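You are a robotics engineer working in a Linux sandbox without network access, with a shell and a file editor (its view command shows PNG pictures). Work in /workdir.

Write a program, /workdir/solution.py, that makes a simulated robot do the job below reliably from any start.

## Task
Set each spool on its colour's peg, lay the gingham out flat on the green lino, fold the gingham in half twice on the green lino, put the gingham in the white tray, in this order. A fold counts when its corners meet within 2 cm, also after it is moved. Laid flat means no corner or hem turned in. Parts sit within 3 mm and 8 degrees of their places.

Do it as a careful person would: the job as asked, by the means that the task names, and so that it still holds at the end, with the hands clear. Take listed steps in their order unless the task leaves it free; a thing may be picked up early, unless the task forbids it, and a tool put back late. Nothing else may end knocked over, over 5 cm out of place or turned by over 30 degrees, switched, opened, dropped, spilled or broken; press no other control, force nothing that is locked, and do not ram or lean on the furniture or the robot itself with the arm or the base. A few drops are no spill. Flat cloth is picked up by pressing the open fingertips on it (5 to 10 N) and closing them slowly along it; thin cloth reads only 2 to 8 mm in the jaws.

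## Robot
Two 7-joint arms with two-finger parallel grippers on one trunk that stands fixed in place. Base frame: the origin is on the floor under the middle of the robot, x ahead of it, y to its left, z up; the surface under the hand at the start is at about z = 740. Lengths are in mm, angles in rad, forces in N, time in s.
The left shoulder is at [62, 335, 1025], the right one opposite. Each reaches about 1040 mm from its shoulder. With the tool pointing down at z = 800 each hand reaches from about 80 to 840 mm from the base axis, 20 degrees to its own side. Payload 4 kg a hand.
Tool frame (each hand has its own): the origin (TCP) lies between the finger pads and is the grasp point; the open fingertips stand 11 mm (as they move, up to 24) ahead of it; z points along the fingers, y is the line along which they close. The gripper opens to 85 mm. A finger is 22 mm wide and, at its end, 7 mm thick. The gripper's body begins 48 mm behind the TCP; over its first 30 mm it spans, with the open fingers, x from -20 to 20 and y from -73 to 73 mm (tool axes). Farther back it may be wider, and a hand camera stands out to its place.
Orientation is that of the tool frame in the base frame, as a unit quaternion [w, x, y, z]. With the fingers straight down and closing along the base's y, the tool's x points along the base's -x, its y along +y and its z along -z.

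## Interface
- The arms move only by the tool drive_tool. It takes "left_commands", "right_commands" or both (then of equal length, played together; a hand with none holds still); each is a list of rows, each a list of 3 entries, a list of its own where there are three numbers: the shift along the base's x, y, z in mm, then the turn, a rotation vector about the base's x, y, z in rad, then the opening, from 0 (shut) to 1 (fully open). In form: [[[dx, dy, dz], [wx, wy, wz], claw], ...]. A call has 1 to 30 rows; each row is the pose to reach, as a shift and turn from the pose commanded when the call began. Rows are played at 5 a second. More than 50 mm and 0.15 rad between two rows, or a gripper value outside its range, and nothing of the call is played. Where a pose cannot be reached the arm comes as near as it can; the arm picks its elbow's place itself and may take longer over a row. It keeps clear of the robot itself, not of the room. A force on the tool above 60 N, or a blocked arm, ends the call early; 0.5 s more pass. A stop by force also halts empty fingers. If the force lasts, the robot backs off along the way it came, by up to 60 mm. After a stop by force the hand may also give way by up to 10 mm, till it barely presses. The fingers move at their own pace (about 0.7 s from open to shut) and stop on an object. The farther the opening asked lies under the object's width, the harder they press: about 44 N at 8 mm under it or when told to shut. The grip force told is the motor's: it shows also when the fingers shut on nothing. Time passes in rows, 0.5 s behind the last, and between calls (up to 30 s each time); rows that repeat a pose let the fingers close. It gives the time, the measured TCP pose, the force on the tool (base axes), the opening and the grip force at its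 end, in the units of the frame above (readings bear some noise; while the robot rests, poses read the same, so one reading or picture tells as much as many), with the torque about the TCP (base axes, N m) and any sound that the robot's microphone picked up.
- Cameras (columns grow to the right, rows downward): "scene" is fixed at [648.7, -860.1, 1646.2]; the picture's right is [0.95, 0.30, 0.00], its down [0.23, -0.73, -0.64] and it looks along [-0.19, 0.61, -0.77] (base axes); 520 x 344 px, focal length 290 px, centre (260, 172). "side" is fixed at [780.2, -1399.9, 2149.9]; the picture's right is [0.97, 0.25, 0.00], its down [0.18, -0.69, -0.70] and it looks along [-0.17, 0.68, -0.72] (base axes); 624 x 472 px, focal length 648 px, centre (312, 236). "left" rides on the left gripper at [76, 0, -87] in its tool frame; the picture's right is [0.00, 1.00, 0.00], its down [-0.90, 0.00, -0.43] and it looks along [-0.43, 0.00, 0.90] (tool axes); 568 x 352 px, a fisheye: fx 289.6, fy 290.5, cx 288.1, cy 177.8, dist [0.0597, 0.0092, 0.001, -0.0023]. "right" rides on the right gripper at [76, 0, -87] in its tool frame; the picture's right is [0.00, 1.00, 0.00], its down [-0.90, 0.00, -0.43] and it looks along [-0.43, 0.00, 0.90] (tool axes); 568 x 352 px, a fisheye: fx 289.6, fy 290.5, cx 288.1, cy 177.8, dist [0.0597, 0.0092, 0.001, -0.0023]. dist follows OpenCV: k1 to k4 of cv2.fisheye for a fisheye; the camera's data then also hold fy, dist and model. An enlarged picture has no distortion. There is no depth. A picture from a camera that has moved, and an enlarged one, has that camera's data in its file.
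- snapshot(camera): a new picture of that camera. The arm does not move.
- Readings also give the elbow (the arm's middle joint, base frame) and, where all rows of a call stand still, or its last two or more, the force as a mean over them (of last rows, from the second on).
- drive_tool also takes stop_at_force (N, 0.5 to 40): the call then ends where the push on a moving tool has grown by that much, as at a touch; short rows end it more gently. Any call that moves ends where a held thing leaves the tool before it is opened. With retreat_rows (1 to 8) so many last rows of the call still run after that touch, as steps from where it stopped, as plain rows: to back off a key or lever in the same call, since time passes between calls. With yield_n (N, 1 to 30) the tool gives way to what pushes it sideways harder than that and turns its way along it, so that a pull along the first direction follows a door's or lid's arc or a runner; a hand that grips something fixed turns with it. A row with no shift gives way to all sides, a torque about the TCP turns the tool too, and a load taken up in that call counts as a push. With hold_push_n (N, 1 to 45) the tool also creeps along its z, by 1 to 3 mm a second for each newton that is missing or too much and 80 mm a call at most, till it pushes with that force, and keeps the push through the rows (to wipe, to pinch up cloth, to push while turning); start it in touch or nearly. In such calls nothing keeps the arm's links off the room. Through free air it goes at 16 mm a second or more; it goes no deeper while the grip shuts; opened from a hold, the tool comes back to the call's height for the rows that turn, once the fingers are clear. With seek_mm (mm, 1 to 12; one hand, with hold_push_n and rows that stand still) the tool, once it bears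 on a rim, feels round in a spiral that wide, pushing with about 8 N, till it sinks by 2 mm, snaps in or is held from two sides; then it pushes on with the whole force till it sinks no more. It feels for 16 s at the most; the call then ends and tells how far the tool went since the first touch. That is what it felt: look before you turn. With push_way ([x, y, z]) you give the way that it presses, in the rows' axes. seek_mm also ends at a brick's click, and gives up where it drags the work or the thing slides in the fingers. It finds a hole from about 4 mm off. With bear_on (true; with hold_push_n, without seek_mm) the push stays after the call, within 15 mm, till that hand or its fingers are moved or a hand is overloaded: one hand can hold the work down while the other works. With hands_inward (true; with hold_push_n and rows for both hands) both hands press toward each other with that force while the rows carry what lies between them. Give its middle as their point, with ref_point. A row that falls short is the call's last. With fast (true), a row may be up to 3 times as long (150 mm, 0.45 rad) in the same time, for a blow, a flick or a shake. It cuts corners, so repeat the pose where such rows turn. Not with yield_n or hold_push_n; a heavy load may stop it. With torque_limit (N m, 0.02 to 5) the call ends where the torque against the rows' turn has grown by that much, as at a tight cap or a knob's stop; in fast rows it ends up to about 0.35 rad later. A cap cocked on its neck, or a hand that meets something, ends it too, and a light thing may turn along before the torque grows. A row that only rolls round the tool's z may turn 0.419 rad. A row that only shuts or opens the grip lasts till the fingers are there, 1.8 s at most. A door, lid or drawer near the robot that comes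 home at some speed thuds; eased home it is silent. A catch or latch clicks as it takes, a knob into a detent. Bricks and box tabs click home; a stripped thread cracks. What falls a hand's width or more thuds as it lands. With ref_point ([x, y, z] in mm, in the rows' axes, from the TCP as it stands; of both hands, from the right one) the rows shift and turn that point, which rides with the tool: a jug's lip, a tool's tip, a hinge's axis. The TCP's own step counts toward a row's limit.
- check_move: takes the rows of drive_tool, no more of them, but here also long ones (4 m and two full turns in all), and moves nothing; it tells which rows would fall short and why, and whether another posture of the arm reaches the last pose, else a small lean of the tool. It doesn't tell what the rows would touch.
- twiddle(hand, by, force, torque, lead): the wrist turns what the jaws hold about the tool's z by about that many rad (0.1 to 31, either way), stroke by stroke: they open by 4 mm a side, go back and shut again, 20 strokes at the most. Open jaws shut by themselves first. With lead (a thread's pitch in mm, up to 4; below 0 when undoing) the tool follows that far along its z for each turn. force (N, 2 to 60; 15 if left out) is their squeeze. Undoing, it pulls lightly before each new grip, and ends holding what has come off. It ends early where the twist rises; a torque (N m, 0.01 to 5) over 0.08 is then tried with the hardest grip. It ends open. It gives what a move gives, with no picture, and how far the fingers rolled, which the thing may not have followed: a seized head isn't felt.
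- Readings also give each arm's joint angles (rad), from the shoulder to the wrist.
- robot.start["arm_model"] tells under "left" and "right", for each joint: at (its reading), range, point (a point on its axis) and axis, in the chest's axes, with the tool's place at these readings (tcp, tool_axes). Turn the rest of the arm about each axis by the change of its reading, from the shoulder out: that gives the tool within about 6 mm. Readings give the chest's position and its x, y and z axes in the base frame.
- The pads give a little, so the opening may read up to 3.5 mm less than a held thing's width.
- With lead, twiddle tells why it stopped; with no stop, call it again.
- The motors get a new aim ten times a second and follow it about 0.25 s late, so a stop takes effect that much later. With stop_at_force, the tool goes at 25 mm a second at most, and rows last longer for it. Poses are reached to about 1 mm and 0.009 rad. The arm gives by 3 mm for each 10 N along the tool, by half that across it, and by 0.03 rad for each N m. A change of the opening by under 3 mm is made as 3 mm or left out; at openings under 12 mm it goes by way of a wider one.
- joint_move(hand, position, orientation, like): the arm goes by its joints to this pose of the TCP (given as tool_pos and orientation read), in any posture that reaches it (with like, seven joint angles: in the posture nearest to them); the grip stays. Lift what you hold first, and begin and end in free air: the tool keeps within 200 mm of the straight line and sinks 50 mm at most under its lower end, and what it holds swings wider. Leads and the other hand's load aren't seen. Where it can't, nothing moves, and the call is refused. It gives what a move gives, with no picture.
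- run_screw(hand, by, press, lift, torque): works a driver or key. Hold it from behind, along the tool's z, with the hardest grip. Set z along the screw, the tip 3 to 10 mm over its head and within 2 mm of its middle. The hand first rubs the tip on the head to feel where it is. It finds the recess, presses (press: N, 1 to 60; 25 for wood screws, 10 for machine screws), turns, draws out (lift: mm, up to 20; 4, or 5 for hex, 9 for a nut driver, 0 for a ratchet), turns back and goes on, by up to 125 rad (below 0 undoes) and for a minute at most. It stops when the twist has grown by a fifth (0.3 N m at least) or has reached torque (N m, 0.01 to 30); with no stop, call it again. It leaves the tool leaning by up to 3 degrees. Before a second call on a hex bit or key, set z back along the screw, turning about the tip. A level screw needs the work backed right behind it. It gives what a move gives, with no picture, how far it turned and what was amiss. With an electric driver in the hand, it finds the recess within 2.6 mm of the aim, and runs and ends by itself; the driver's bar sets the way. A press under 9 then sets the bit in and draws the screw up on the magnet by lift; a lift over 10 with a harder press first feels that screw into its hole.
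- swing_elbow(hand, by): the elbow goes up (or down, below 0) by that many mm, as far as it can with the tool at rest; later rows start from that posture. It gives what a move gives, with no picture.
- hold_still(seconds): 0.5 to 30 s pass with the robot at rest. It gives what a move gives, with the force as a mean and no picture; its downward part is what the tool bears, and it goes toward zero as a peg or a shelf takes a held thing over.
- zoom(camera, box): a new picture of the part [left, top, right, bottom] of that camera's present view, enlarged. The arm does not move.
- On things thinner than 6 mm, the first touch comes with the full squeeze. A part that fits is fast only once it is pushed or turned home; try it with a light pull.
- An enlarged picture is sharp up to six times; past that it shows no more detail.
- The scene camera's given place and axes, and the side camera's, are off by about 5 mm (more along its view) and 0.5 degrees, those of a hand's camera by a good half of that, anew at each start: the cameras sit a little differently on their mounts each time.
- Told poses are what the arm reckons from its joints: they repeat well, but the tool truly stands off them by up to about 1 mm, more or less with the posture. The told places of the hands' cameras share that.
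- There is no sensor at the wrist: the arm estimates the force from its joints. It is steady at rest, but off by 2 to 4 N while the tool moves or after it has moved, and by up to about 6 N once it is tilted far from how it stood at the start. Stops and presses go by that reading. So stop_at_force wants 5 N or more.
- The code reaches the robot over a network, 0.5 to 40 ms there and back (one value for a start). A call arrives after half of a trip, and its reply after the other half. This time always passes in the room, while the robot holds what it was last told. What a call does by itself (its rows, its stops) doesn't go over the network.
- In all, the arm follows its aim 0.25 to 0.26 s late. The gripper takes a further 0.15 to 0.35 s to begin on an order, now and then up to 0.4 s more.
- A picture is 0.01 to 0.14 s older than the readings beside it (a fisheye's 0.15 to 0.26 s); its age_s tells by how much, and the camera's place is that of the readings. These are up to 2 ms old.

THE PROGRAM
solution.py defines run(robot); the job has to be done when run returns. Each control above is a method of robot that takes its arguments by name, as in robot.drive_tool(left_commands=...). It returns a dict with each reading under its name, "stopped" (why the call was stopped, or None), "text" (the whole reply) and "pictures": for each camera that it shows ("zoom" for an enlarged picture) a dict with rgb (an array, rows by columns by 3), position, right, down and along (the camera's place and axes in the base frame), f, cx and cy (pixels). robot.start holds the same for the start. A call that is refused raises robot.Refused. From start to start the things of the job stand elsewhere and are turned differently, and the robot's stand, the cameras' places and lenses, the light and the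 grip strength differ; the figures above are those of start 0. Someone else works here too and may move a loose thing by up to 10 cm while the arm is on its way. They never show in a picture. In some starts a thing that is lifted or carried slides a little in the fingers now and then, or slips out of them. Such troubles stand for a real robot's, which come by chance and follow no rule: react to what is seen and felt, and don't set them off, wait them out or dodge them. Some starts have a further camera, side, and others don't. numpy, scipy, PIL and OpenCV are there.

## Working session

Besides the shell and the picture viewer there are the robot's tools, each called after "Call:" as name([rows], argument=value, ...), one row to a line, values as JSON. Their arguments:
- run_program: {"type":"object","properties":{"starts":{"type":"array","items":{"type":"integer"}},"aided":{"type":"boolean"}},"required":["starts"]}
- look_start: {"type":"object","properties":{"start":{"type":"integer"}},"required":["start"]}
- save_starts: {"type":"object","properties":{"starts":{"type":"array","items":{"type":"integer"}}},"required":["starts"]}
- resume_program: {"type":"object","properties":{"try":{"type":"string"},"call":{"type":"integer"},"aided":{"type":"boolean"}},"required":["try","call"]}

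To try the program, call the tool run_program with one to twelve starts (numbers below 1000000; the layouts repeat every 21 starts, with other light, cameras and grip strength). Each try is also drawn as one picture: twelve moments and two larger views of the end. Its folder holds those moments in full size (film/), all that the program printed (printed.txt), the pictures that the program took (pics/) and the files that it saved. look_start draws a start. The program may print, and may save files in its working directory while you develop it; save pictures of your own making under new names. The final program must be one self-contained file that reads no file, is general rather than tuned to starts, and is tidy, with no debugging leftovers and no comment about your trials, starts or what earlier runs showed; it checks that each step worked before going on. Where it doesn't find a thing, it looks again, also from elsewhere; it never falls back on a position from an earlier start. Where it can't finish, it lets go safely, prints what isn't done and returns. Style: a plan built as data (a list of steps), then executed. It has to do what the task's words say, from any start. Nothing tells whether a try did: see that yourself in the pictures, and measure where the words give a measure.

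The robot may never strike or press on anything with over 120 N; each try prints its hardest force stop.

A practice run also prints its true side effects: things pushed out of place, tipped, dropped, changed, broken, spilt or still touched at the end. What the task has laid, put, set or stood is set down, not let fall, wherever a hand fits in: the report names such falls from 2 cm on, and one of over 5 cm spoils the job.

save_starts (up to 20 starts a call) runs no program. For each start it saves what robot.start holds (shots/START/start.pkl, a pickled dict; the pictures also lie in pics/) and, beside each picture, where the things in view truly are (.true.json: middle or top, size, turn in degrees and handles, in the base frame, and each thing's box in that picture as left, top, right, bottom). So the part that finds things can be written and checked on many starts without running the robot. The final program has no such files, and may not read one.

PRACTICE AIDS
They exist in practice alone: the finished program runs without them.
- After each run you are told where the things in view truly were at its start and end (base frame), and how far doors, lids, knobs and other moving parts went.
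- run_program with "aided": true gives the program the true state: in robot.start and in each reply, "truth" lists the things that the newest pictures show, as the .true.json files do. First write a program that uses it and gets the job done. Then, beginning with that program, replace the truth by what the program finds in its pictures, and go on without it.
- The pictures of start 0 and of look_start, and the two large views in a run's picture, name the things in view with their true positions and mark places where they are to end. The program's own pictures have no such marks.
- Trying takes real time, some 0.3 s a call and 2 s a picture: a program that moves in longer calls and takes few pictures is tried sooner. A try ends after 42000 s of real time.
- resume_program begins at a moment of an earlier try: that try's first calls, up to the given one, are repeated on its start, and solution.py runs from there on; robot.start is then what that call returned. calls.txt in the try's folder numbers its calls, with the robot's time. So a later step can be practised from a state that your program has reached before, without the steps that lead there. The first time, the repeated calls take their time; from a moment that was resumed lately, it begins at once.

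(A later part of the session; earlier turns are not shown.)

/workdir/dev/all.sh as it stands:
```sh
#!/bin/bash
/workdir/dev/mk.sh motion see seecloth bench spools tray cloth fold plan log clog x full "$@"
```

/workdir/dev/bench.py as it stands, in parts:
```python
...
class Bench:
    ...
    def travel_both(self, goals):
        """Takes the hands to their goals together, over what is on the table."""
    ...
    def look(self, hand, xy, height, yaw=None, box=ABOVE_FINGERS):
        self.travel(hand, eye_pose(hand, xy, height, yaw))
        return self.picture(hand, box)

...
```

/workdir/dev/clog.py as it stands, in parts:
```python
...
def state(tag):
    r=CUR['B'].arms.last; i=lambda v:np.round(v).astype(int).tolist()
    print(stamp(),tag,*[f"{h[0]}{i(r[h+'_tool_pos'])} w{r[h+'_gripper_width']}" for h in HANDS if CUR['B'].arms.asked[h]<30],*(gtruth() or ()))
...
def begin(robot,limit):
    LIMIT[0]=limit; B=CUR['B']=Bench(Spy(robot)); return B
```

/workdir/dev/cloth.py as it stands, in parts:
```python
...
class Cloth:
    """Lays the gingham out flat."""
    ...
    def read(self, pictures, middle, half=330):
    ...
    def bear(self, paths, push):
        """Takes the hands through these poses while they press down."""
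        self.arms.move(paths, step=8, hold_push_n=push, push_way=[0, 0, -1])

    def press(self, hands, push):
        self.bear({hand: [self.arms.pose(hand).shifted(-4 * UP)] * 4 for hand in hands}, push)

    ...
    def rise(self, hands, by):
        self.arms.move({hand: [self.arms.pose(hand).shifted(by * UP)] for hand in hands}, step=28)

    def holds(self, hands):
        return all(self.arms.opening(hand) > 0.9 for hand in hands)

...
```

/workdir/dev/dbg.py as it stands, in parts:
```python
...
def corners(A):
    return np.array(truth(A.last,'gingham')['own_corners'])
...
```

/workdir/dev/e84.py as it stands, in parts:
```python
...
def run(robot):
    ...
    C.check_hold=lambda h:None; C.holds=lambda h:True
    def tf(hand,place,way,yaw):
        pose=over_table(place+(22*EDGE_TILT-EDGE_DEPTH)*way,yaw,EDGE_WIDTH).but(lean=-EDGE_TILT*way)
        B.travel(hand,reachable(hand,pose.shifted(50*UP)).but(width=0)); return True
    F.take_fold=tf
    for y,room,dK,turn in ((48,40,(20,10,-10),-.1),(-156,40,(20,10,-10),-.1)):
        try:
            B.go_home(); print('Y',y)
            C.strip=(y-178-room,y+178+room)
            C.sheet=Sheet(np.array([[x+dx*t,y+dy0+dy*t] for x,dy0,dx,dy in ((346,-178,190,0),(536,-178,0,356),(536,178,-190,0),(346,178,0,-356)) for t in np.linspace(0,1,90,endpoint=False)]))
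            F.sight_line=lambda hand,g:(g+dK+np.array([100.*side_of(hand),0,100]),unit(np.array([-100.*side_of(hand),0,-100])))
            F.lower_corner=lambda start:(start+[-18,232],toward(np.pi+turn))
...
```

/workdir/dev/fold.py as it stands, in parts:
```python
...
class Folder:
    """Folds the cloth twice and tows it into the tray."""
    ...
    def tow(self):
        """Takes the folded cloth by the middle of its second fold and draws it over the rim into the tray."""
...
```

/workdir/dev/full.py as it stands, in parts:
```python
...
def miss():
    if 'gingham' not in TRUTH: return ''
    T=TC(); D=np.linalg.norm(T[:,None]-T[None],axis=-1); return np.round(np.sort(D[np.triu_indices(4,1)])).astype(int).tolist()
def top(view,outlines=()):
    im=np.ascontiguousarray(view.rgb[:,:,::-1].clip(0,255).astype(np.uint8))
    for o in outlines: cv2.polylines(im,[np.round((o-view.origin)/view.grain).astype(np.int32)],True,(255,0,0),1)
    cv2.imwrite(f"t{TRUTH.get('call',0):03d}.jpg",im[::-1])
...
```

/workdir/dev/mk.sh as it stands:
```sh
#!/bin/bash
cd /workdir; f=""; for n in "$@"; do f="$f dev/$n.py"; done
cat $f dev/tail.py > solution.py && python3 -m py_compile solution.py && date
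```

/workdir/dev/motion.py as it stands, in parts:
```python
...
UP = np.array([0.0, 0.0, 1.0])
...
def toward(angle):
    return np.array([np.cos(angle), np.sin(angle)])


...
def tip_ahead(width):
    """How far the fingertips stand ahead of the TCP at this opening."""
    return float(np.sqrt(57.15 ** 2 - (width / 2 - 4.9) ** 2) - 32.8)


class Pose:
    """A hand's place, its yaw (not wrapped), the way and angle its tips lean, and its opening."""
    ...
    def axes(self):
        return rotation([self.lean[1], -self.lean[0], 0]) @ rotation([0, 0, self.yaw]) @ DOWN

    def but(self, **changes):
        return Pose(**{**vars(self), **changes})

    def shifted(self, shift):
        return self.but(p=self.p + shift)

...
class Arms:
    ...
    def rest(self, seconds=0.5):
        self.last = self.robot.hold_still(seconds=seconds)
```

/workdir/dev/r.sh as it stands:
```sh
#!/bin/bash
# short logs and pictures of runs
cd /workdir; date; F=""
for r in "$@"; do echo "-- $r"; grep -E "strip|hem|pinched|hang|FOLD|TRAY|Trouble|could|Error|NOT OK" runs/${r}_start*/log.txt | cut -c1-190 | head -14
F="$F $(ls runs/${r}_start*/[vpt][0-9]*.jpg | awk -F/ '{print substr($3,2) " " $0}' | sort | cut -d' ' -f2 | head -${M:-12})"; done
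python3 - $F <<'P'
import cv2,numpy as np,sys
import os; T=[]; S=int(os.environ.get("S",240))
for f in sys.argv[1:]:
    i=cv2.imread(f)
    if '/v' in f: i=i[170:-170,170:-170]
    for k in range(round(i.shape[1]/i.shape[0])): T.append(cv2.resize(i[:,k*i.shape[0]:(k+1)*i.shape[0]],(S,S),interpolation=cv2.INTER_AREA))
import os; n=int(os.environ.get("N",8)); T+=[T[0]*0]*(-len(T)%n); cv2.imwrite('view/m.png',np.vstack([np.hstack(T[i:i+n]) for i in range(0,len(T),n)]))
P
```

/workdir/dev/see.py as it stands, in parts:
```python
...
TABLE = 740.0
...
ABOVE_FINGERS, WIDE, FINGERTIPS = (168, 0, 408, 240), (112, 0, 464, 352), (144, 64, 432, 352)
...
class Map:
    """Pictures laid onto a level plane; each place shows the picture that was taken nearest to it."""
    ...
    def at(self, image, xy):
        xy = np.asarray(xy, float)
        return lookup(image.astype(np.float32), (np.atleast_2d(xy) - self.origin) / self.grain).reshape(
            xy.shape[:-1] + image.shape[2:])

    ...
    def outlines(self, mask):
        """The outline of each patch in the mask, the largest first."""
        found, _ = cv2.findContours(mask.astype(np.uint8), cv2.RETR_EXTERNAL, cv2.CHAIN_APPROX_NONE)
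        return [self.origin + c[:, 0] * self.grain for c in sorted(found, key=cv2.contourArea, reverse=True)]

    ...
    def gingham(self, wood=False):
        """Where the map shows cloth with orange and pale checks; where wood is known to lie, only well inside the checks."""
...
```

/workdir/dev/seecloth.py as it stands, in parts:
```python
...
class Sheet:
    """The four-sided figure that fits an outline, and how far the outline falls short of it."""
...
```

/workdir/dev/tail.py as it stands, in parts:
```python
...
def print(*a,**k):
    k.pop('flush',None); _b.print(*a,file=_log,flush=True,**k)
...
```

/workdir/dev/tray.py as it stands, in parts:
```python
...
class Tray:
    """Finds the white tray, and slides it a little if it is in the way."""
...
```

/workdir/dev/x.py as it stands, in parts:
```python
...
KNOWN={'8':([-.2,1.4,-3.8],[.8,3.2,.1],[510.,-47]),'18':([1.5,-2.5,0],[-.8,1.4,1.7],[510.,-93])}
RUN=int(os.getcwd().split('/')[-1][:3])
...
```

```bash
cd /workdir; cut -c1-200 runs/214_start8/log.txt | tail -n 14
```

```text
  joints [-1.492, 1.293, -1.349, 1.895, 0.061, 1.049, 1.703]
[68 t352] K seen [ 424.9 -231.   803.3] guess off [ 10.3 -12.4   1.5] rays 0.4 len 174 l[426, -152, 985] w2.4 [[514, 66, 742], [415, -225, 800], [424, -233, 804], [517, 59, 748]] 0.27
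[70 t356] pinched K l[426, -152, 985] w2.4 r[425, -222, 815] w2.4 [[514, 66, 742], [424, -226, 800], [424, -232, 804], [517, 59, 748]] 0.27
[72 t361] hem level l[370, -189, 907] w2.4 r[538, -200, 906] w2.4 [[510, 67, 742], [554, -201, 904], [550, -203, 910], [515, 60, 748]] 0.36
[75 t366] K+ seen [515.4  69.5] q 0.54 from start [-20.8 228.4] inward 7.8 l[372, -14, 858] w2.4 r[540, -9, 859] w2.4 [[510, 67, 742], [556, -10, 856], [552, -8, 862], [515, 60, 748]] 0.25
[76 t369] laid [7, 10, 42, 44, 52, 53] [499.2  32.  754.1] l[343, 26, 776] w2.4 r[499, 37, 778] w2.4 [[502, 73, 741], [515, 38, 777], [510, 40, 782], [507, 68, 748]] 0.24
[88 t396] FOLD deeper [7.9 0.2] broader [3.9 4. ] flaw 11.5 miss [6, 7, 7, 8, 9, 10] l[400, 480, 1070] w24.4 [[508, 76, 741], [517, 76, 745], [512, 80, 741], [513, 71, 742]] 0.25
[94 t405] FOLD deeper [8.1 0.8] broader [4.3 3.8] flaw 11.4 miss [6, 7, 7, 8, 9, 10] l[400, 480, 1070] w24.4 [[508, 76, 741], [517, 76, 745], [512, 80, 741], [513, 71, 742]] 0.25
[94 t405] TRAY over 387 l[400, 480, 1070] w24.4 [[508, 76, 741], [517, 76, 745], [512, 80, 741], [513, 71, 742]] 0.25
[99 t413] pinched l[400, 480, 1070] w24.4 r[450, -91, 791] w2.4 [[508, 77, 741], [517, 77, 745], [512, 81, 741], [512, 72, 742]] 0.24
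[100 t413] hitched [6, 6, 8, 8, 9, 10] l[400, 480, 1070] w24.4 r[450, -91, 791] w2.4 [[508, 77, 741], [517, 77, 745], [512, 81, 741], [512, 72, 742]] 0.24
[110 t430] FOLD deeper [ 7.  34.8] broader [1.2 3.1] flaw 12.3 miss [5, 8, 12, 27, 30, 33] l[400, 480, 1070] w24.4 [[529, -324, 745], [537, -325, 754], [519, -299, 745], [533, -326, 747]] 0.28
REJECT
[110 t430] TRAY over -12 l[400, 480, 1070] w24.4 [[529, -324, 745], [537, -325, 754], [519, -299, 745], [533, -326, 747]] 0.28
```

```bash
cd /workdir; S=400 N=4 M=4 dev/r.sh 214 > /dev/null; ls runs/214_start8/*.jpg runs/214_start8/film | tr '\n' ' '; tail -n 14 runs/214_start8/calls.txt; python3 - <<'E'
import cv2,glob,numpy as np
fs=sorted(glob.glob('runs/214_start8/[pt]*.jpg'),key=lambda f:f[-7:])[-4:]
ims=[cv2.resize(cv2.imread(f),(450,450)) for f in fs]
cv2.imwrite('view/m.png',np.hstack(ims))
E
```

```text
runs/214_start8/p070.jpg runs/214_start8/p099.jpg runs/214_start8/t066.jpg runs/214_start8/t068.jpg runs/214_start8/t075.jpg runs/214_start8/t088.jpg runs/214_start8/t094.jpg runs/214_start8/t110.jpg runs/214_start8/v034.jpg runs/214_start8/v055.jpg  runs/214_start8/film: 00_241s.png 01_254s.png 02_268s.png 03_282s.png 04_297s.png 05_313s.png 06_331s.png 07_349s.png 08_369s.png 09_391s.png 10_412s.png 11_430s.png 207 411.7 s drive_tool
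208 412.4 s drive_tool
209 413.1 s drive_tool
210 413.1 s zoom
211 420.4 s drive_tool
212 421.1 s drive_tool
213 422.5 s drive_tool
214 424.0 s drive_tool
215 426.3 s drive_tool
216 427.3 s hold_still
217 427.4 s zoom
218 428.9 s drive_tool
219 429.9 s hold_still
220 429.9 s zoom
```

View /workdir/view/m.png

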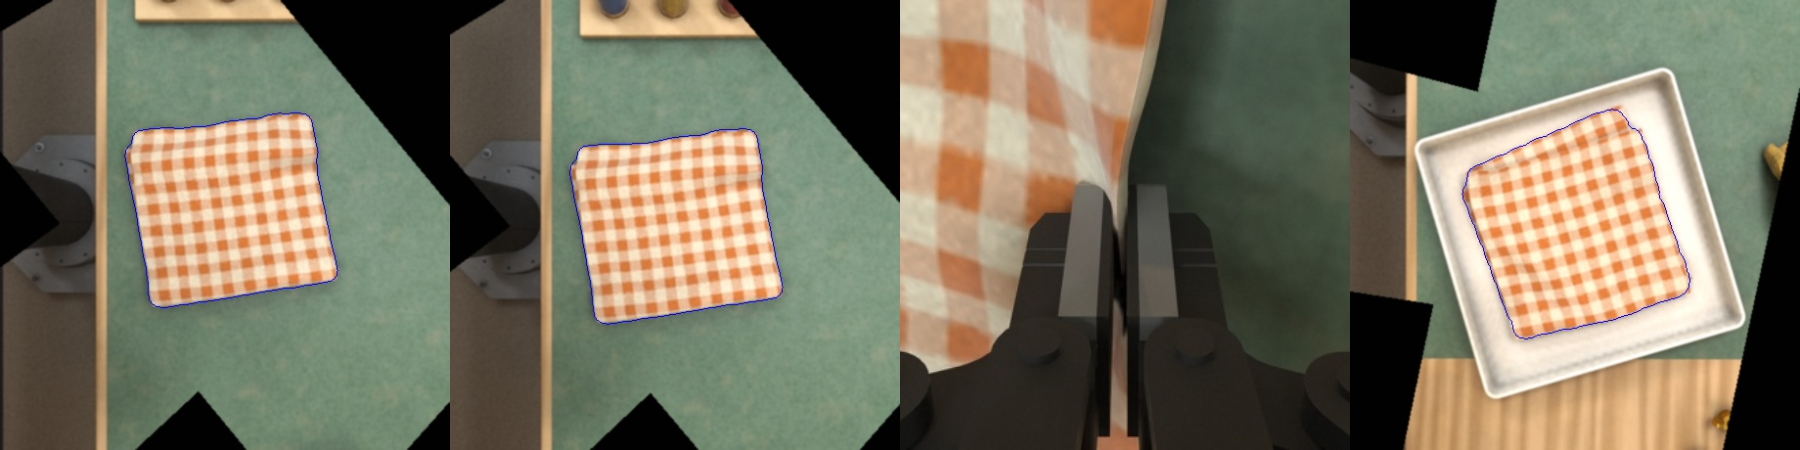

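```bash
cd /workdir; sed -n 1,7p dev/e80.py > dev/e85.py; cat >> dev/e85.py <<'E'
def run(robot):
    global EDGE_WIDTH,EDGE_DEPTH,EDGE_TILT
    B=begin(robot,3000); l,r,p=KNOWN['8']; B.offsets={'left':np.array(l),'right':np.array(r)}
    B.arms.rest(); T=Tray(B); C=Cloth(B,None,T); F=Folder(C,T); A=B.arms
    C.place,C.strip,C.near_end,C.far_end=np.array([510.,-47]),(-269.,173.),308.,780.; T.middle,T.way=np.array([478.,-430]),toward(np.radians(-73.5))
    P=dict(d=20,w=32,tilt=.17,push=6); P.update(VAR.get(RUN,{})); print(P)
    EDGE_WIDTH,EDGE_TILT,EDGE_DEPTH=P['w'],P['tilt'],P['d']-P['w']/2
    g=C.gather; C.gather=lambda poses,creep=None:g(poses,P['push'],creep)
    v=Map([B.look('right',np.array([430.,-10]),400,box=WIDE)],TABLE+6,(430,-10),160)
    C.sheet=Sheet(v.outlines(v.gingham(v.xy[...,0]<308))[0]); state(f'{C.sheet.corners.round().tolist()} {miss()}')
    F.fold_way,F.depth,F.breadth=toward(-np.pi/2),178.,186.
    near=F.tow(); state(f'END {miss()}')
    top(Map([B.look('right',near,330,box=WIDE)],TABLE+8,near,140,.5))
VAR={215:dict(d=28,w=40,tilt=.15),216:dict(d=36,w=48,tilt=.13),217:dict(d=44,w=56,tilt=.11)}
E
dev/all.sh e85
```

```text
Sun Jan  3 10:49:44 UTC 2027
```

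Call:
resume_program(try="214_start8", call=198, aided=true)

```text
start 8: the program ran to its end; ended at 422 s after 17 calls; force stops 0; side effects: none; picture: runs/215_start8/film.png
truly, at the start (base frame, mm): red linen spool middle [493.0, 207.0, 769.0], turned -90.0 degrees; green linen spool middle [641.0, 231.0, 769.0], turned -14.0 degrees; blue linen spool middle [373.0, 207.0, 769.0], turned -90.0 degrees; yellow linen spool middle [433.0, 207.0, 769.0], turned -90.0 degrees; black linen spool middle [553.0, 207.0, 769.0], turned -90.0 degrees; gingham middle [778.0, 235.0, 759.0], its own corners [[781.0, 200.0, 742.0], [794.0, 108.0, 756.0], [798.0, 100.0, 763.0], [672.0, 289.0, 741.0]], 27% lying open; green lino top [590.0, -85.0, 740.0], turned -90.0 degrees; fabric tray top [476.0, -430.0, 744.0], turned -73.0 degrees; thread stand middle [493.0, 295.0, 772.0], turned -90.0 degrees; thread board middle [493.0, 255.0, 744.0], turned -90.0 degrees; white tray middle [476.0, -430.0, 755.0], turned -73.0 degrees; yellow painting t-shirt middle [766.0, -410.0, 775.0], its own corners (two of the hem, then the upper outer ends) [[847.0, -415.0, 742.0], [771.0, -433.0, 741.0], [750.0, -312.0, 741.0], [827.0, -483.0, 743.0]], the middle of its top edge [674.0, -357.0, 742.0], 17% lying open
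truly, at the end (base frame, mm): red linen spool middle [493.0, 207.0, 769.0], turned -90.0 degrees; green linen spool middle [672.0, 236.0, 754.0], turned -90.0 degrees; blue linen spool middle [373.0, 207.0, 769.0], turned -90.0 degrees; yellow linen spool middle [433.0, 207.0, 769.0], turned -90.0 degrees; black linen spool middle [553.0, 207.0, 769.0], turned -90.0 degrees; gingham middle [462.0, -439.0, 749.0], its own corners [[502.0, -325.0, 745.0], [497.0, -331.0, 756.0], [475.0, -309.0, 745.0], [505.0, -327.0, 749.0]], 26% lying open; green lino top [590.0, -85.0, 740.0], turned -90.0 degrees; fabric tray top [476.0, -430.0, 744.0], turned -73.0 degrees; white tray middle [476.0, -430.0, 755.0], turned -73.0 degrees; wing nut middle [627.0, -620.0, 751.0], turned -10.0 degrees; thread stand middle [493.0, 295.0, 772.0], turned -90.0 degrees; black collar middle [595.0, -665.0, 746.0], turned -90.0 degrees; yellow painting t-shirt middle [766.0, -410.0, 775.0], its own corners (two of the hem, then the upper outer ends) [[847.0, -415.0, 742.0], [771.0, -433.0, 741.0], [750.0, -312.0, 741.0], [827.0, -483.0, 743.0]], the middle of its top edge [674.0, -357.0, 742.0], 17% lying open; wing nut middle [692.0, -620.0, 751.0], turned 7.0 degrees; thread board middle [493.0, 255.0, 744.0], turned -90.0 degrees; black collar middle [660.0, -665.0, 746.0], turned -90.0 degrees
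```

Call:
resume_program(try="214_start8", call=198, aided=true)

```text
start 8: the program ran to its end; ended at 422 s after 17 calls; force stops 0; side effects: none; picture: runs/216_start8/film.png
truly, at the start (base frame, mm): red linen spool middle [493.0, 207.0, 769.0], turned -90.0 degrees; green linen spool middle [641.0, 231.0, 769.0], turned -14.0 degrees; blue linen spool middle [373.0, 207.0, 769.0], turned -90.0 degrees; yellow linen spool middle [433.0, 207.0, 769.0], turned -90.0 degrees; black linen spool middle [553.0, 207.0, 769.0], turned -90.0 degrees; gingham middle [778.0, 235.0, 759.0], its own corners [[781.0, 200.0, 742.0], [794.0, 108.0, 756.0], [798.0, 100.0, 763.0], [672.0, 289.0, 741.0]], 27% lying open; green lino top [590.0, -85.0, 740.0], turned -90.0 degrees; fabric tray top [476.0, -430.0, 744.0], turned -73.0 degrees; thread stand middle [493.0, 295.0, 772.0], turned -90.0 degrees; thread board middle [493.0, 255.0, 744.0], turned -90.0 degrees; white tray middle [476.0, -430.0, 755.0], turned -73.0 degrees; yellow painting t-shirt middle [766.0, -410.0, 775.0], its own corners (two of the hem, then the upper outer ends) [[847.0, -415.0, 742.0], [771.0, -433.0, 741.0], [750.0, -312.0, 741.0], [827.0, -483.0, 743.0]], the middle of its top edge [674.0, -357.0, 742.0], 17% lying open
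truly, at the end (base frame, mm): red linen spool middle [493.0, 207.0, 769.0], turned -90.0 degrees; green linen spool middle [672.0, 236.0, 754.0], turned -90.0 degrees; blue linen spool middle [373.0, 207.0, 769.0], turned -90.0 degrees; yellow linen spool middle [433.0, 207.0, 769.0], turned -90.0 degrees; black linen spool middle [553.0, 207.0, 769.0], turned -90.0 degrees; gingham middle [477.0, -438.0, 749.0], its own corners [[531.0, -328.0, 745.0], [544.0, -343.0, 751.0], [540.0, -336.0, 747.0], [535.0, -331.0, 746.0]], 25% lying open; green lino top [590.0, -85.0, 740.0], turned -90.0 degrees; fabric tray top [476.0, -430.0, 744.0], turned -73.0 degrees; white tray middle [476.0, -430.0, 755.0], turned -73.0 degrees; wing nut middle [627.0, -620.0, 751.0], turned -10.0 degrees; thread stand middle [493.0, 295.0, 772.0], turned -90.0 degrees; black collar middle [595.0, -665.0, 746.0], turned -90.0 degrees; yellow painting t-shirt middle [766.0, -410.0, 775.0], its own corners (two of the hem, then the upper outer ends) [[847.0, -415.0, 742.0], [771.0, -433.0, 741.0], [750.0, -312.0, 741.0], [827.0, -483.0, 743.0]], the middle of its top edge [674.0, -357.0, 742.0], 17% lying open; wing nut middle [692.0, -620.0, 751.0], turned 7.0 degrees; thread board middle [493.0, 255.0, 744.0], turned -90.0 degrees; black collar middle [660.0, -665.0, 746.0], turned -90.0 degrees
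```

Call:
resume_program(try="214_start8", call=198, aided=true)

```text
start 8: the program ran to its end; ended at 422 s after 17 calls; force stops 0; side effects: none; picture: runs/217_start8/film.png
truly, at the start (base frame, mm): red linen spool middle [493.0, 207.0, 769.0], turned -90.0 degrees; green linen spool middle [641.0, 231.0, 769.0], turned -14.0 degrees; blue linen spool middle [373.0, 207.0, 769.0], turned -90.0 degrees; yellow linen spool middle [433.0, 207.0, 769.0], turned -90.0 degrees; black linen spool middle [553.0, 207.0, 769.0], turned -90.0 degrees; gingham middle [778.0, 235.0, 759.0], its own corners [[781.0, 200.0, 742.0], [794.0, 108.0, 756.0], [798.0, 100.0, 763.0], [672.0, 289.0, 741.0]], 27% lying open; green lino top [590.0, -85.0, 740.0], turned -90.0 degrees; fabric tray top [476.0, -430.0, 744.0], turned -73.0 degrees; thread stand middle [493.0, 295.0, 772.0], turned -90.0 degrees; thread board middle [493.0, 255.0, 744.0], turned -90.0 degrees; white tray middle [476.0, -430.0, 755.0], turned -73.0 degrees; yellow painting t-shirt middle [766.0, -410.0, 775.0], its own corners (two of the hem, then the upper outer ends) [[847.0, -415.0, 742.0], [771.0, -433.0, 741.0], [750.0, -312.0, 741.0], [827.0, -483.0, 743.0]], the middle of its top edge [674.0, -357.0, 742.0], 17% lying open
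truly, at the end (base frame, mm): red linen spool middle [493.0, 207.0, 769.0], turned -90.0 degrees; green linen spool middle [672.0, 236.0, 754.0], turned -90.0 degrees; blue linen spool middle [373.0, 207.0, 769.0], turned -90.0 degrees; yellow linen spool middle [433.0, 207.0, 769.0], turned -90.0 degrees; black linen spool middle [553.0, 207.0, 769.0], turned -90.0 degrees; gingham middle [479.0, -444.0, 750.0], its own corners [[542.0, -345.0, 745.0], [546.0, -343.0, 750.0], [543.0, -337.0, 745.0], [546.0, -349.0, 748.0]], 24% lying open; green lino top [590.0, -85.0, 740.0], turned -90.0 degrees; fabric tray top [476.0, -430.0, 744.0], turned -73.0 degrees; white tray middle [476.0, -430.0, 755.0], turned -73.0 degrees; wing nut middle [627.0, -620.0, 751.0], turned -10.0 degrees; thread stand middle [493.0, 295.0, 772.0], turned -90.0 degrees; black collar middle [595.0, -665.0, 746.0], turned -90.0 degrees; yellow painting t-shirt middle [766.0, -410.0, 775.0], its own corners (two of the hem, then the upper outer ends) [[847.0, -415.0, 742.0], [771.0, -433.0, 741.0], [750.0, -312.0, 741.0], [827.0, -483.0, 743.0]], the middle of its top edge [674.0, -357.0, 742.0], 17% lying open; wing nut middle [692.0, -620.0, 751.0], turned 7.0 degrees; thread board middle [493.0, 255.0, 744.0], turned -90.0 degrees; black collar middle [660.0, -665.0, 746.0], turned -90.0 degrees
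```

```bash
cd /workdir; for r in 215 216 217; do cut -c1-220 runs/${r}_start8/log.txt | tail -n 6 | sed 's/l\[400, 480, 1070\] w2[0-9.]*//'; done; S=300 N=6 M=6 dev/r.sh 215 216 217 >/dev/null
```

```text
{'d': 28, 'w': 40, 'tilt': 0.15, 'push': 6}
[4 t400] [[358.0, -118.0], [547.0, -89.0], [518.0, 84.0], [326.0, 60.0]] [6, 7, 7, 8, 9, 10]  [[508, 76, 741], [517, 76, 745], [512, 80, 741], [513, 71, 742]] 0.25
[9 t409] pinched  r[449, -82, 790] w2.0 [[504, 81, 741], [508, 71, 750], [506, 80, 742], [509, 76, 742]] 0.22
[10 t409] hitched [2, 5, 7, 9, 12, 14]  r[449, -82, 790] w2.0 [[504, 81, 741], [508, 71, 750], [506, 80, 742], [509, 76, 742]] 0.22
[14 t419] END [5, 11, 13, 31, 33, 35]  [[502, -325, 745], [497, -331, 756], [475, -309, 745], [505, -327, 749]] 0.26
{'d': 36, 'w': 48, 'tilt': 0.13, 'push': 6}
[4 t400] [[358.0, -119.0], [546.0, -89.0], [518.0, 84.0], [326.0, 60.0]] [6, 7, 7, 8, 9, 10]  [[508, 76, 741], [517, 76, 745], [512, 80, 741], [513, 71, 742]] 0.25
[9 t408] pinched  r[447, -75, 791] w3.2 [[508, 80, 741], [518, 75, 745], [513, 80, 742], [513, 75, 741]] 0.23
[10 t408] hitched [5, 5, 6, 7, 8, 12]  r[447, -75, 791] w3.2 [[508, 80, 741], [518, 75, 745], [513, 80, 742], [513, 75, 741]] 0.23
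[14 t419] END [5, 7, 9, 12, 16, 21]  [[531, -328, 745], [544, -343, 751], [540, -336, 747], [535, -331, 746]] 0.25
{'d': 44, 'w': 56, 'tilt': 0.11, 'push': 6}
[4 t400] [[358.0, -119.0], [546.0, -89.0], [518.0, 84.0], [326.0, 60.0]] [6, 7, 7, 8, 9, 10]  [[508, 76, 741], [517, 76, 745], [512, 80, 741], [513, 71, 742]] 0.25
[9 t408] pinched  r[445, -67, 791] w4.8 [[510, 76, 741], [518, 78, 745], [513, 81, 741], [514, 71, 743]] 0.22
[10 t408] hitched [6, 7, 7, 8, 9, 10]  r[445, -67, 791] w4.8 [[510, 76, 741], [518, 78, 745], [513, 81, 741], [514, 71, 743]] 0.22
[14 t418] END [6, 6, 7, 8, 8, 13] l[400, 480, 1069] w24.4 [[542, -345, 745], [546, -343, 750], [543, -337, 745], [546, -349, 748]] 0.24
```

View /workdir/view/m.png

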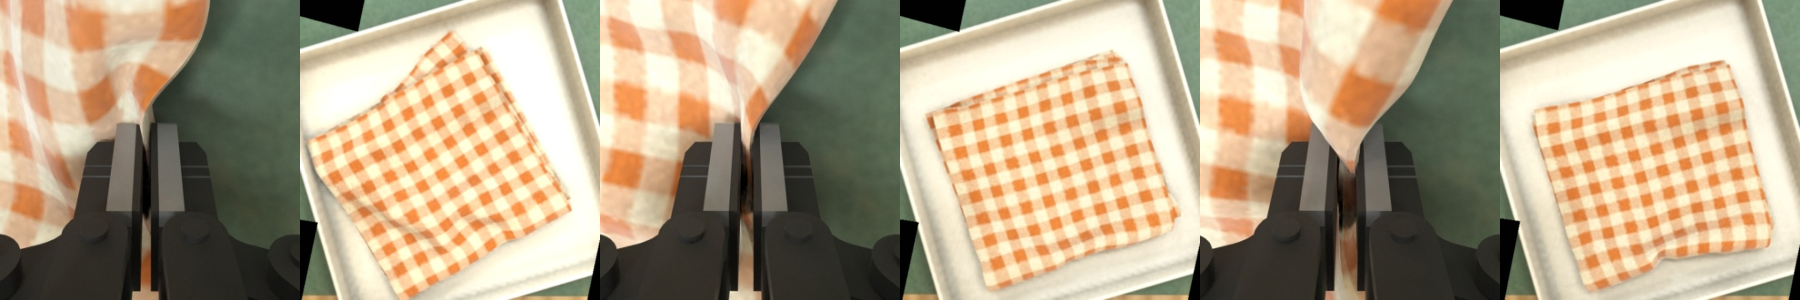

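```bash
cd /workdir; ls runs | tail -n 3; sed -n '196,204p' runs/205_start8/calls.txt
```

```text
215_start8
216_start8
217_start8
196 395.4 s drive_tool
197 396.4 s hold_still
198 396.4 s zoom
199 400.2 s drive_tool
200 401.3 s hold_still
201 401.3 s zoom
202 405.0 s drive_tool
203 406.4 s drive_tool
204 408.1 s drive_tool
```

```bash
cd /workdir; python3 - <<'E'
s=open('dev/e85.py').read()
s=s.replace("    g=C.gather; C.gather=lambda poses,creep=None:g(poses,P['push'],creep)\n",'''    def tf(hand,place,way,yaw):
        def pose(w):
            t=P['tilt']+(P.get('t1',P['tilt'])-P['tilt'])*(1/(w+14)-1/(P['w']+14))/(1/14-1/(P['w']+14))
            q=Pose((0,0,0),yaw,-t*way,w)
            return q.shifted(at(place-P['d']*way,TABLE)-tip_ahead(w)*q.axes[:,2]+at((w/2+.08*(P['w']-w))*way,0)*1+UP*(4.5-w/2*np.sin(t)))
        first=pose(P['w']); B.travel_both({hand:first.shifted(12*UP)}); C.press([hand],P['push']); off=A.pose(hand).p-first.p
        C.bear({hand:[pose(w).shifted(at((0,0),off[2])) for w in np.linspace(P['w'],0,8)[1:]]},P['push']); C.bear({hand:[A.pose(hand).but(width=0)]},P['push'])
        C.rise([hand],28); state(f'pinched {off}'); return C.holds([hand])
    F.take_fold=tf
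''')
s=s[:s.index('VAR=')]+"VAR={218:dict(d=37,w=49,tilt=.07,t1=.3,push=12),219:dict(d=51,w=63,tilt=.06,t1=.3,push=12),220:dict(d=44,w=56,tilt=.07,t1=.3,push=12),221:dict(d=44,w=56,tilt=.11,push=6)}\n"
open('dev/e85.py','w').write(s)
E
dev/all.sh e85
```

```text
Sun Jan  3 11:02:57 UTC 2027
```

Call:
resume_program(try="214_start8", call=198, aided=true)

```text
start 8: the program ran to its end; ended at 422 s after 17 calls; force stops 0; side effects: none; picture: runs/218_start8/film.png
truly, at the start (base frame, mm): red linen spool middle [493.0, 207.0, 769.0], turned -90.0 degrees; green linen spool middle [641.0, 231.0, 769.0], turned -14.0 degrees; blue linen spool middle [373.0, 207.0, 769.0], turned -90.0 degrees; yellow linen spool middle [433.0, 207.0, 769.0], turned -90.0 degrees; black linen spool middle [553.0, 207.0, 769.0], turned -90.0 degrees; gingham middle [778.0, 235.0, 759.0], its own corners [[781.0, 200.0, 742.0], [794.0, 108.0, 756.0], [798.0, 100.0, 763.0], [672.0, 289.0, 741.0]], 27% lying open; green lino top [590.0, -85.0, 740.0], turned -90.0 degrees; fabric tray top [476.0, -430.0, 744.0], turned -73.0 degrees; thread stand middle [493.0, 295.0, 772.0], turned -90.0 degrees; thread board middle [493.0, 255.0, 744.0], turned -90.0 degrees; white tray middle [476.0, -430.0, 755.0], turned -73.0 degrees; yellow painting t-shirt middle [766.0, -410.0, 775.0], its own corners (two of the hem, then the upper outer ends) [[847.0, -415.0, 742.0], [771.0, -433.0, 741.0], [750.0, -312.0, 741.0], [827.0, -483.0, 743.0]], the middle of its top edge [674.0, -357.0, 742.0], 17% lying open
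truly, at the end (base frame, mm): red linen spool middle [493.0, 207.0, 769.0], turned -90.0 degrees; green linen spool middle [672.0, 236.0, 754.0], turned -90.0 degrees; blue linen spool middle [373.0, 207.0, 769.0], turned -90.0 degrees; yellow linen spool middle [433.0, 207.0, 769.0], turned -90.0 degrees; black linen spool middle [553.0, 207.0, 769.0], turned -90.0 degrees; gingham middle [478.0, -433.0, 749.0], its own corners [[526.0, -320.0, 745.0], [540.0, -338.0, 750.0], [536.0, -331.0, 747.0], [531.0, -323.0, 746.0]], 26% lying open; green lino top [590.0, -85.0, 740.0], turned -90.0 degrees; fabric tray top [476.0, -430.0, 744.0], turned -73.0 degrees; white tray middle [476.0, -430.0, 755.0], turned -73.0 degrees; wing nut middle [627.0, -620.0, 751.0], turned -10.0 degrees; thread stand middle [493.0, 295.0, 772.0], turned -90.0 degrees; black collar middle [595.0, -665.0, 746.0], turned -90.0 degrees; yellow painting t-shirt middle [766.0, -410.0, 775.0], its own corners (two of the hem, then the upper outer ends) [[847.0, -415.0, 742.0], [771.0, -433.0, 741.0], [750.0, -312.0, 741.0], [827.0, -483.0, 743.0]], the middle of its top edge [674.0, -357.0, 742.0], 17% lying open; wing nut middle [692.0, -620.0, 751.0], turned 7.0 degrees; thread board middle [493.0, 255.0, 744.0], turned -90.0 degrees; black collar middle [660.0, -665.0, 746.0], turned -90.0 degrees
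```

Call:
resume_program(try="214_start8", call=198, aided=true)

```text
start 8: the program ran to its end; ended at 422 s after 17 calls; force stops 0; side effects: none; picture: runs/219_start8/film.png
truly, at the start (base frame, mm): red linen spool middle [493.0, 207.0, 769.0], turned -90.0 degrees; green linen spool middle [641.0, 231.0, 769.0], turned -14.0 degrees; blue linen spool middle [373.0, 207.0, 769.0], turned -90.0 degrees; yellow linen spool middle [433.0, 207.0, 769.0], turned -90.0 degrees; black linen spool middle [553.0, 207.0, 769.0], turned -90.0 degrees; gingham middle [778.0, 235.0, 759.0], its own corners [[781.0, 200.0, 742.0], [794.0, 108.0, 756.0], [798.0, 100.0, 763.0], [672.0, 289.0, 741.0]], 27% lying open; green lino top [590.0, -85.0, 740.0], turned -90.0 degrees; fabric tray top [476.0, -430.0, 744.0], turned -73.0 degrees; thread stand middle [493.0, 295.0, 772.0], turned -90.0 degrees; thread board middle [493.0, 255.0, 744.0], turned -90.0 degrees; white tray middle [476.0, -430.0, 755.0], turned -73.0 degrees; yellow painting t-shirt middle [766.0, -410.0, 775.0], its own corners (two of the hem, then the upper outer ends) [[847.0, -415.0, 742.0], [771.0, -433.0, 741.0], [750.0, -312.0, 741.0], [827.0, -483.0, 743.0]], the middle of its top edge [674.0, -357.0, 742.0], 17% lying open
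truly, at the end (base frame, mm): red linen spool middle [493.0, 207.0, 769.0], turned -90.0 degrees; green linen spool middle [672.0, 236.0, 754.0], turned -90.0 degrees; blue linen spool middle [373.0, 207.0, 769.0], turned -90.0 degrees; yellow linen spool middle [433.0, 207.0, 769.0], turned -90.0 degrees; black linen spool middle [553.0, 207.0, 769.0], turned -90.0 degrees; gingham middle [482.0, -457.0, 749.0], its own corners [[528.0, -348.0, 745.0], [536.0, -349.0, 751.0], [530.0, -338.0, 745.0], [534.0, -353.0, 748.0]], 26% lying open; green lino top [590.0, -85.0, 740.0], turned -90.0 degrees; fabric tray top [476.0, -430.0, 744.0], turned -73.0 degrees; white tray middle [476.0, -430.0, 755.0], turned -73.0 degrees; wing nut middle [627.0, -620.0, 751.0], turned -10.0 degrees; thread stand middle [493.0, 295.0, 772.0], turned -90.0 degrees; black collar middle [595.0, -665.0, 746.0], turned -90.0 degrees; yellow painting t-shirt middle [766.0, -410.0, 775.0], its own corners (two of the hem, then the upper outer ends) [[847.0, -415.0, 742.0], [771.0, -433.0, 741.0], [750.0, -312.0, 741.0], [827.0, -483.0, 743.0]], the middle of its top edge [674.0, -357.0, 742.0], 17% lying open; wing nut middle [692.0, -620.0, 751.0], turned 7.0 degrees; thread board middle [493.0, 255.0, 744.0], turned -90.0 degrees; black collar middle [660.0, -665.0, 746.0], turned -90.0 degrees
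```

Call:
resume_program(try="209_start8", call=202, aided=true)

```text
start 8: the program ran to its end; ended at 422 s after 17 calls; force stops 0; side effects: none; picture: runs/220_start8/film.png
truly, at the start (base frame, mm): red linen spool middle [493.0, 207.0, 769.0], turned -90.0 degrees; green linen spool middle [641.0, 231.0, 769.0], turned -14.0 degrees; blue linen spool middle [373.0, 207.0, 769.0], turned -90.0 degrees; yellow linen spool middle [433.0, 207.0, 769.0], turned -90.0 degrees; black linen spool middle [553.0, 207.0, 769.0], turned -90.0 degrees; gingham middle [778.0, 235.0, 759.0], its own corners [[781.0, 200.0, 742.0], [794.0, 108.0, 756.0], [798.0, 100.0, 763.0], [672.0, 289.0, 741.0]], 27% lying open; green lino top [590.0, -85.0, 740.0], turned -90.0 degrees; fabric tray top [476.0, -430.0, 744.0], turned -73.0 degrees; thread stand middle [493.0, 295.0, 772.0], turned -90.0 degrees; thread board middle [493.0, 255.0, 744.0], turned -90.0 degrees; white tray middle [476.0, -430.0, 755.0], turned -73.0 degrees; yellow painting t-shirt middle [766.0, -410.0, 775.0], its own corners (two of the hem, then the upper outer ends) [[847.0, -415.0, 742.0], [771.0, -433.0, 741.0], [750.0, -312.0, 741.0], [827.0, -483.0, 743.0]], the middle of its top edge [674.0, -357.0, 742.0], 17% lying open
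truly, at the end (base frame, mm): red linen spool middle [493.0, 207.0, 769.0], turned -90.0 degrees; green linen spool middle [672.0, 236.0, 754.0], turned -90.0 degrees; blue linen spool middle [373.0, 207.0, 769.0], turned -90.0 degrees; yellow linen spool middle [433.0, 207.0, 769.0], turned -90.0 degrees; black linen spool middle [553.0, 207.0, 769.0], turned -90.0 degrees; gingham middle [481.0, -456.0, 749.0], its own corners [[532.0, -350.0, 745.0], [547.0, -351.0, 751.0], [532.0, -334.0, 749.0], [536.0, -353.0, 746.0]], 26% lying open; green lino top [590.0, -85.0, 740.0], turned -90.0 degrees; fabric tray top [476.0, -430.0, 744.0], turned -73.0 degrees; white tray middle [476.0, -430.0, 755.0], turned -73.0 degrees; wing nut middle [627.0, -620.0, 751.0], turned -10.0 degrees; thread stand middle [493.0, 295.0, 772.0], turned -90.0 degrees; black collar middle [595.0, -665.0, 746.0], turned -90.0 degrees; yellow painting t-shirt middle [766.0, -410.0, 775.0], its own corners (two of the hem, then the upper outer ends) [[847.0, -415.0, 742.0], [771.0, -433.0, 741.0], [750.0, -312.0, 741.0], [827.0, -483.0, 743.0]], the middle of its top edge [674.0, -357.0, 742.0], 17% lying open; wing nut middle [692.0, -620.0, 751.0], turned 7.0 degrees; thread board middle [493.0, 255.0, 744.0], turned -90.0 degrees; black collar middle [660.0, -665.0, 746.0], turned -90.0 degrees
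```

Call:
resume_program(try="209_start8", call=202, aided=true)

```text
start 8: the program ran to its end; ended at 423 s after 17 calls; force stops 0; side effects: none; picture: runs/221_start8/film.png
truly, at the start (base frame, mm): red linen spool middle [493.0, 207.0, 769.0], turned -90.0 degrees; green linen spool middle [641.0, 231.0, 769.0], turned -14.0 degrees; blue linen spool middle [373.0, 207.0, 769.0], turned -90.0 degrees; yellow linen spool middle [433.0, 207.0, 769.0], turned -90.0 degrees; black linen spool middle [553.0, 207.0, 769.0], turned -90.0 degrees; gingham middle [778.0, 235.0, 759.0], its own corners [[781.0, 200.0, 742.0], [794.0, 108.0, 756.0], [798.0, 100.0, 763.0], [672.0, 289.0, 741.0]], 27% lying open; green lino top [590.0, -85.0, 740.0], turned -90.0 degrees; fabric tray top [476.0, -430.0, 744.0], turned -73.0 degrees; thread stand middle [493.0, 295.0, 772.0], turned -90.0 degrees; thread board middle [493.0, 255.0, 744.0], turned -90.0 degrees; white tray middle [476.0, -430.0, 755.0], turned -73.0 degrees; yellow painting t-shirt middle [766.0, -410.0, 775.0], its own corners (two of the hem, then the upper outer ends) [[847.0, -415.0, 742.0], [771.0, -433.0, 741.0], [750.0, -312.0, 741.0], [827.0, -483.0, 743.0]], the middle of its top edge [674.0, -357.0, 742.0], 17% lying open
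truly, at the end (base frame, mm): red linen spool middle [493.0, 207.0, 769.0], turned -90.0 degrees; green linen spool middle [672.0, 236.0, 754.0], turned -90.0 degrees; blue linen spool middle [373.0, 207.0, 769.0], turned -90.0 degrees; yellow linen spool middle [433.0, 207.0, 769.0], turned -90.0 degrees; black linen spool middle [553.0, 207.0, 769.0], turned -90.0 degrees; gingham middle [478.0, -442.0, 749.0], its own corners [[534.0, -332.0, 745.0], [543.0, -348.0, 753.0], [535.0, -324.0, 748.0], [540.0, -338.0, 747.0]], 25% lying open; green lino top [590.0, -85.0, 740.0], turned -90.0 degrees; fabric tray top [476.0, -430.0, 744.0], turned -73.0 degrees; white tray middle [476.0, -430.0, 755.0], turned -73.0 degrees; wing nut middle [627.0, -620.0, 751.0], turned -10.0 degrees; thread stand middle [493.0, 295.0, 772.0], turned -90.0 degrees; black collar middle [595.0, -665.0, 746.0], turned -90.0 degrees; yellow painting t-shirt middle [766.0, -410.0, 775.0], its own corners (two of the hem, then the upper outer ends) [[847.0, -415.0, 742.0], [771.0, -433.0, 741.0], [750.0, -312.0, 741.0], [827.0, -483.0, 743.0]], the middle of its top edge [674.0, -357.0, 742.0], 17% lying open; wing nut middle [692.0, -620.0, 751.0], turned 7.0 degrees; thread board middle [493.0, 255.0, 744.0], turned -90.0 degrees; black collar middle [660.0, -665.0, 746.0], turned -90.0 degrees
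```

```bash
cd /workdir; for r in 218 219 220 221; do cut -c1-220 runs/${r}_start8/log.txt | tail -n 6 | grep -v pinched | sed 's/l\[400, 480, 10..\] w2[0-9.]*//'; done; S=300 N=4 M=8 dev/r.sh 218 219 220 221 >/dev/null
```

```text
{'d': 37, 'w': 49, 'tilt': 0.07, 'push': 12, 't1': 0.3}
[4 t400] [[358.0, -119.0], [546.0, -89.0], [518.0, 84.0], [326.0, 60.0]] [6, 7, 7, 8, 9, 10]  [[508, 76, 741], [517, 76, 745], [512, 80, 741], [513, 71, 742]] 0.25
[9 t408]   NOT OK {'right': (array([450., -82., 794.]), 3.31, array([-0.1,  0.3]), array([447., -78., 788.]), 3.31, [0.009, 0.777, -0.555, 1.876, 0.173, 0.504, -0.394])} None []
[10 t408] hitched [6, 7, 7, 8, 10, 10]  r[447, -78, 788] w9.2 [[511, 75, 741], [520, 76, 745], [516, 80, 741], [515, 70, 742]] 0.24
[14 t419] END [6, 9, 9, 15, 18, 23]  [[526, -320, 745], [540, -338, 750], [536, -331, 747], [531, -323, 746]] 0.26
{'d': 51, 'w': 63, 'tilt': 0.06, 'push': 12, 't1': 0.3}
[4 t400] [[358.0, -119.0], [546.0, -89.0], [518.0, 84.0], [326.0, 60.0]] [6, 7, 7, 8, 9, 10]  [[508, 76, 741], [517, 76, 745], [512, 80, 741], [513, 71, 742]] 0.25
[9 t408]   NOT OK {'right': (array([448., -69., 794.]), 3.31, array([-0.1,  0.3]), array([445., -65., 788.]), 3.31, [0.035, 0.782, -0.559, 1.873, 0.183, 0.492, -0.426])} None []
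[10 t408] hitched [6, 7, 7, 7, 9, 10]  r[445, -65, 788] w6.0 [[506, 78, 741], [515, 78, 745], [511, 82, 741], [511, 73, 742]] 0.22
[14 t418] END [5, 8, 10, 10, 14, 16]  [[528, -348, 745], [536, -349, 751], [530, -338, 745], [534, -353, 748]] 0.26
{'d': 44, 'w': 56, 'tilt': 0.07, 'push': 12, 't1': 0.3}
[4 t400] [[353.0, -114.0], [544.0, -102.0], [528.0, 89.0], [332.0, 59.0]] [8, 12, 15, 17, 20, 23]  [[513, 71, 741], [526, 73, 748], [515, 88, 741], [518, 65, 743]] 0.26
[10 t408] hitched [8, 11, 16, 17, 23, 23]  r[445, -76, 788] w7.2 [[512, 69, 741], [525, 67, 750], [515, 86, 741], [517, 63, 743]] 0.23
[14 t419] END [5, 12, 16, 16, 20, 23]  [[532, -350, 745], [547, -351, 751], [532, -334, 749], [536, -353, 746]] 0.26
{'d': 44, 'w': 56, 'tilt': 0.11, 'push': 6}
[4 t400] [[353.0, -115.0], [544.0, -102.0], [528.0, 89.0], [332.0, 59.0]] [8, 12, 15, 17, 20, 23]  [[513, 71, 741], [526, 73, 748], [515, 88, 741], [518, 65, 743]] 0.26
[10 t408] hitched [9, 11, 16, 16, 22, 23]  r[445, -71, 792] w7.2 [[514, 69, 741], [527, 66, 749], [518, 85, 741], [519, 62, 743]] 0.23
[14 t419] END [9, 9, 12, 15, 20, 26]  [[534, -332, 745], [543, -348, 753], [535, -324, 748], [540, -338, 747]] 0.25
```

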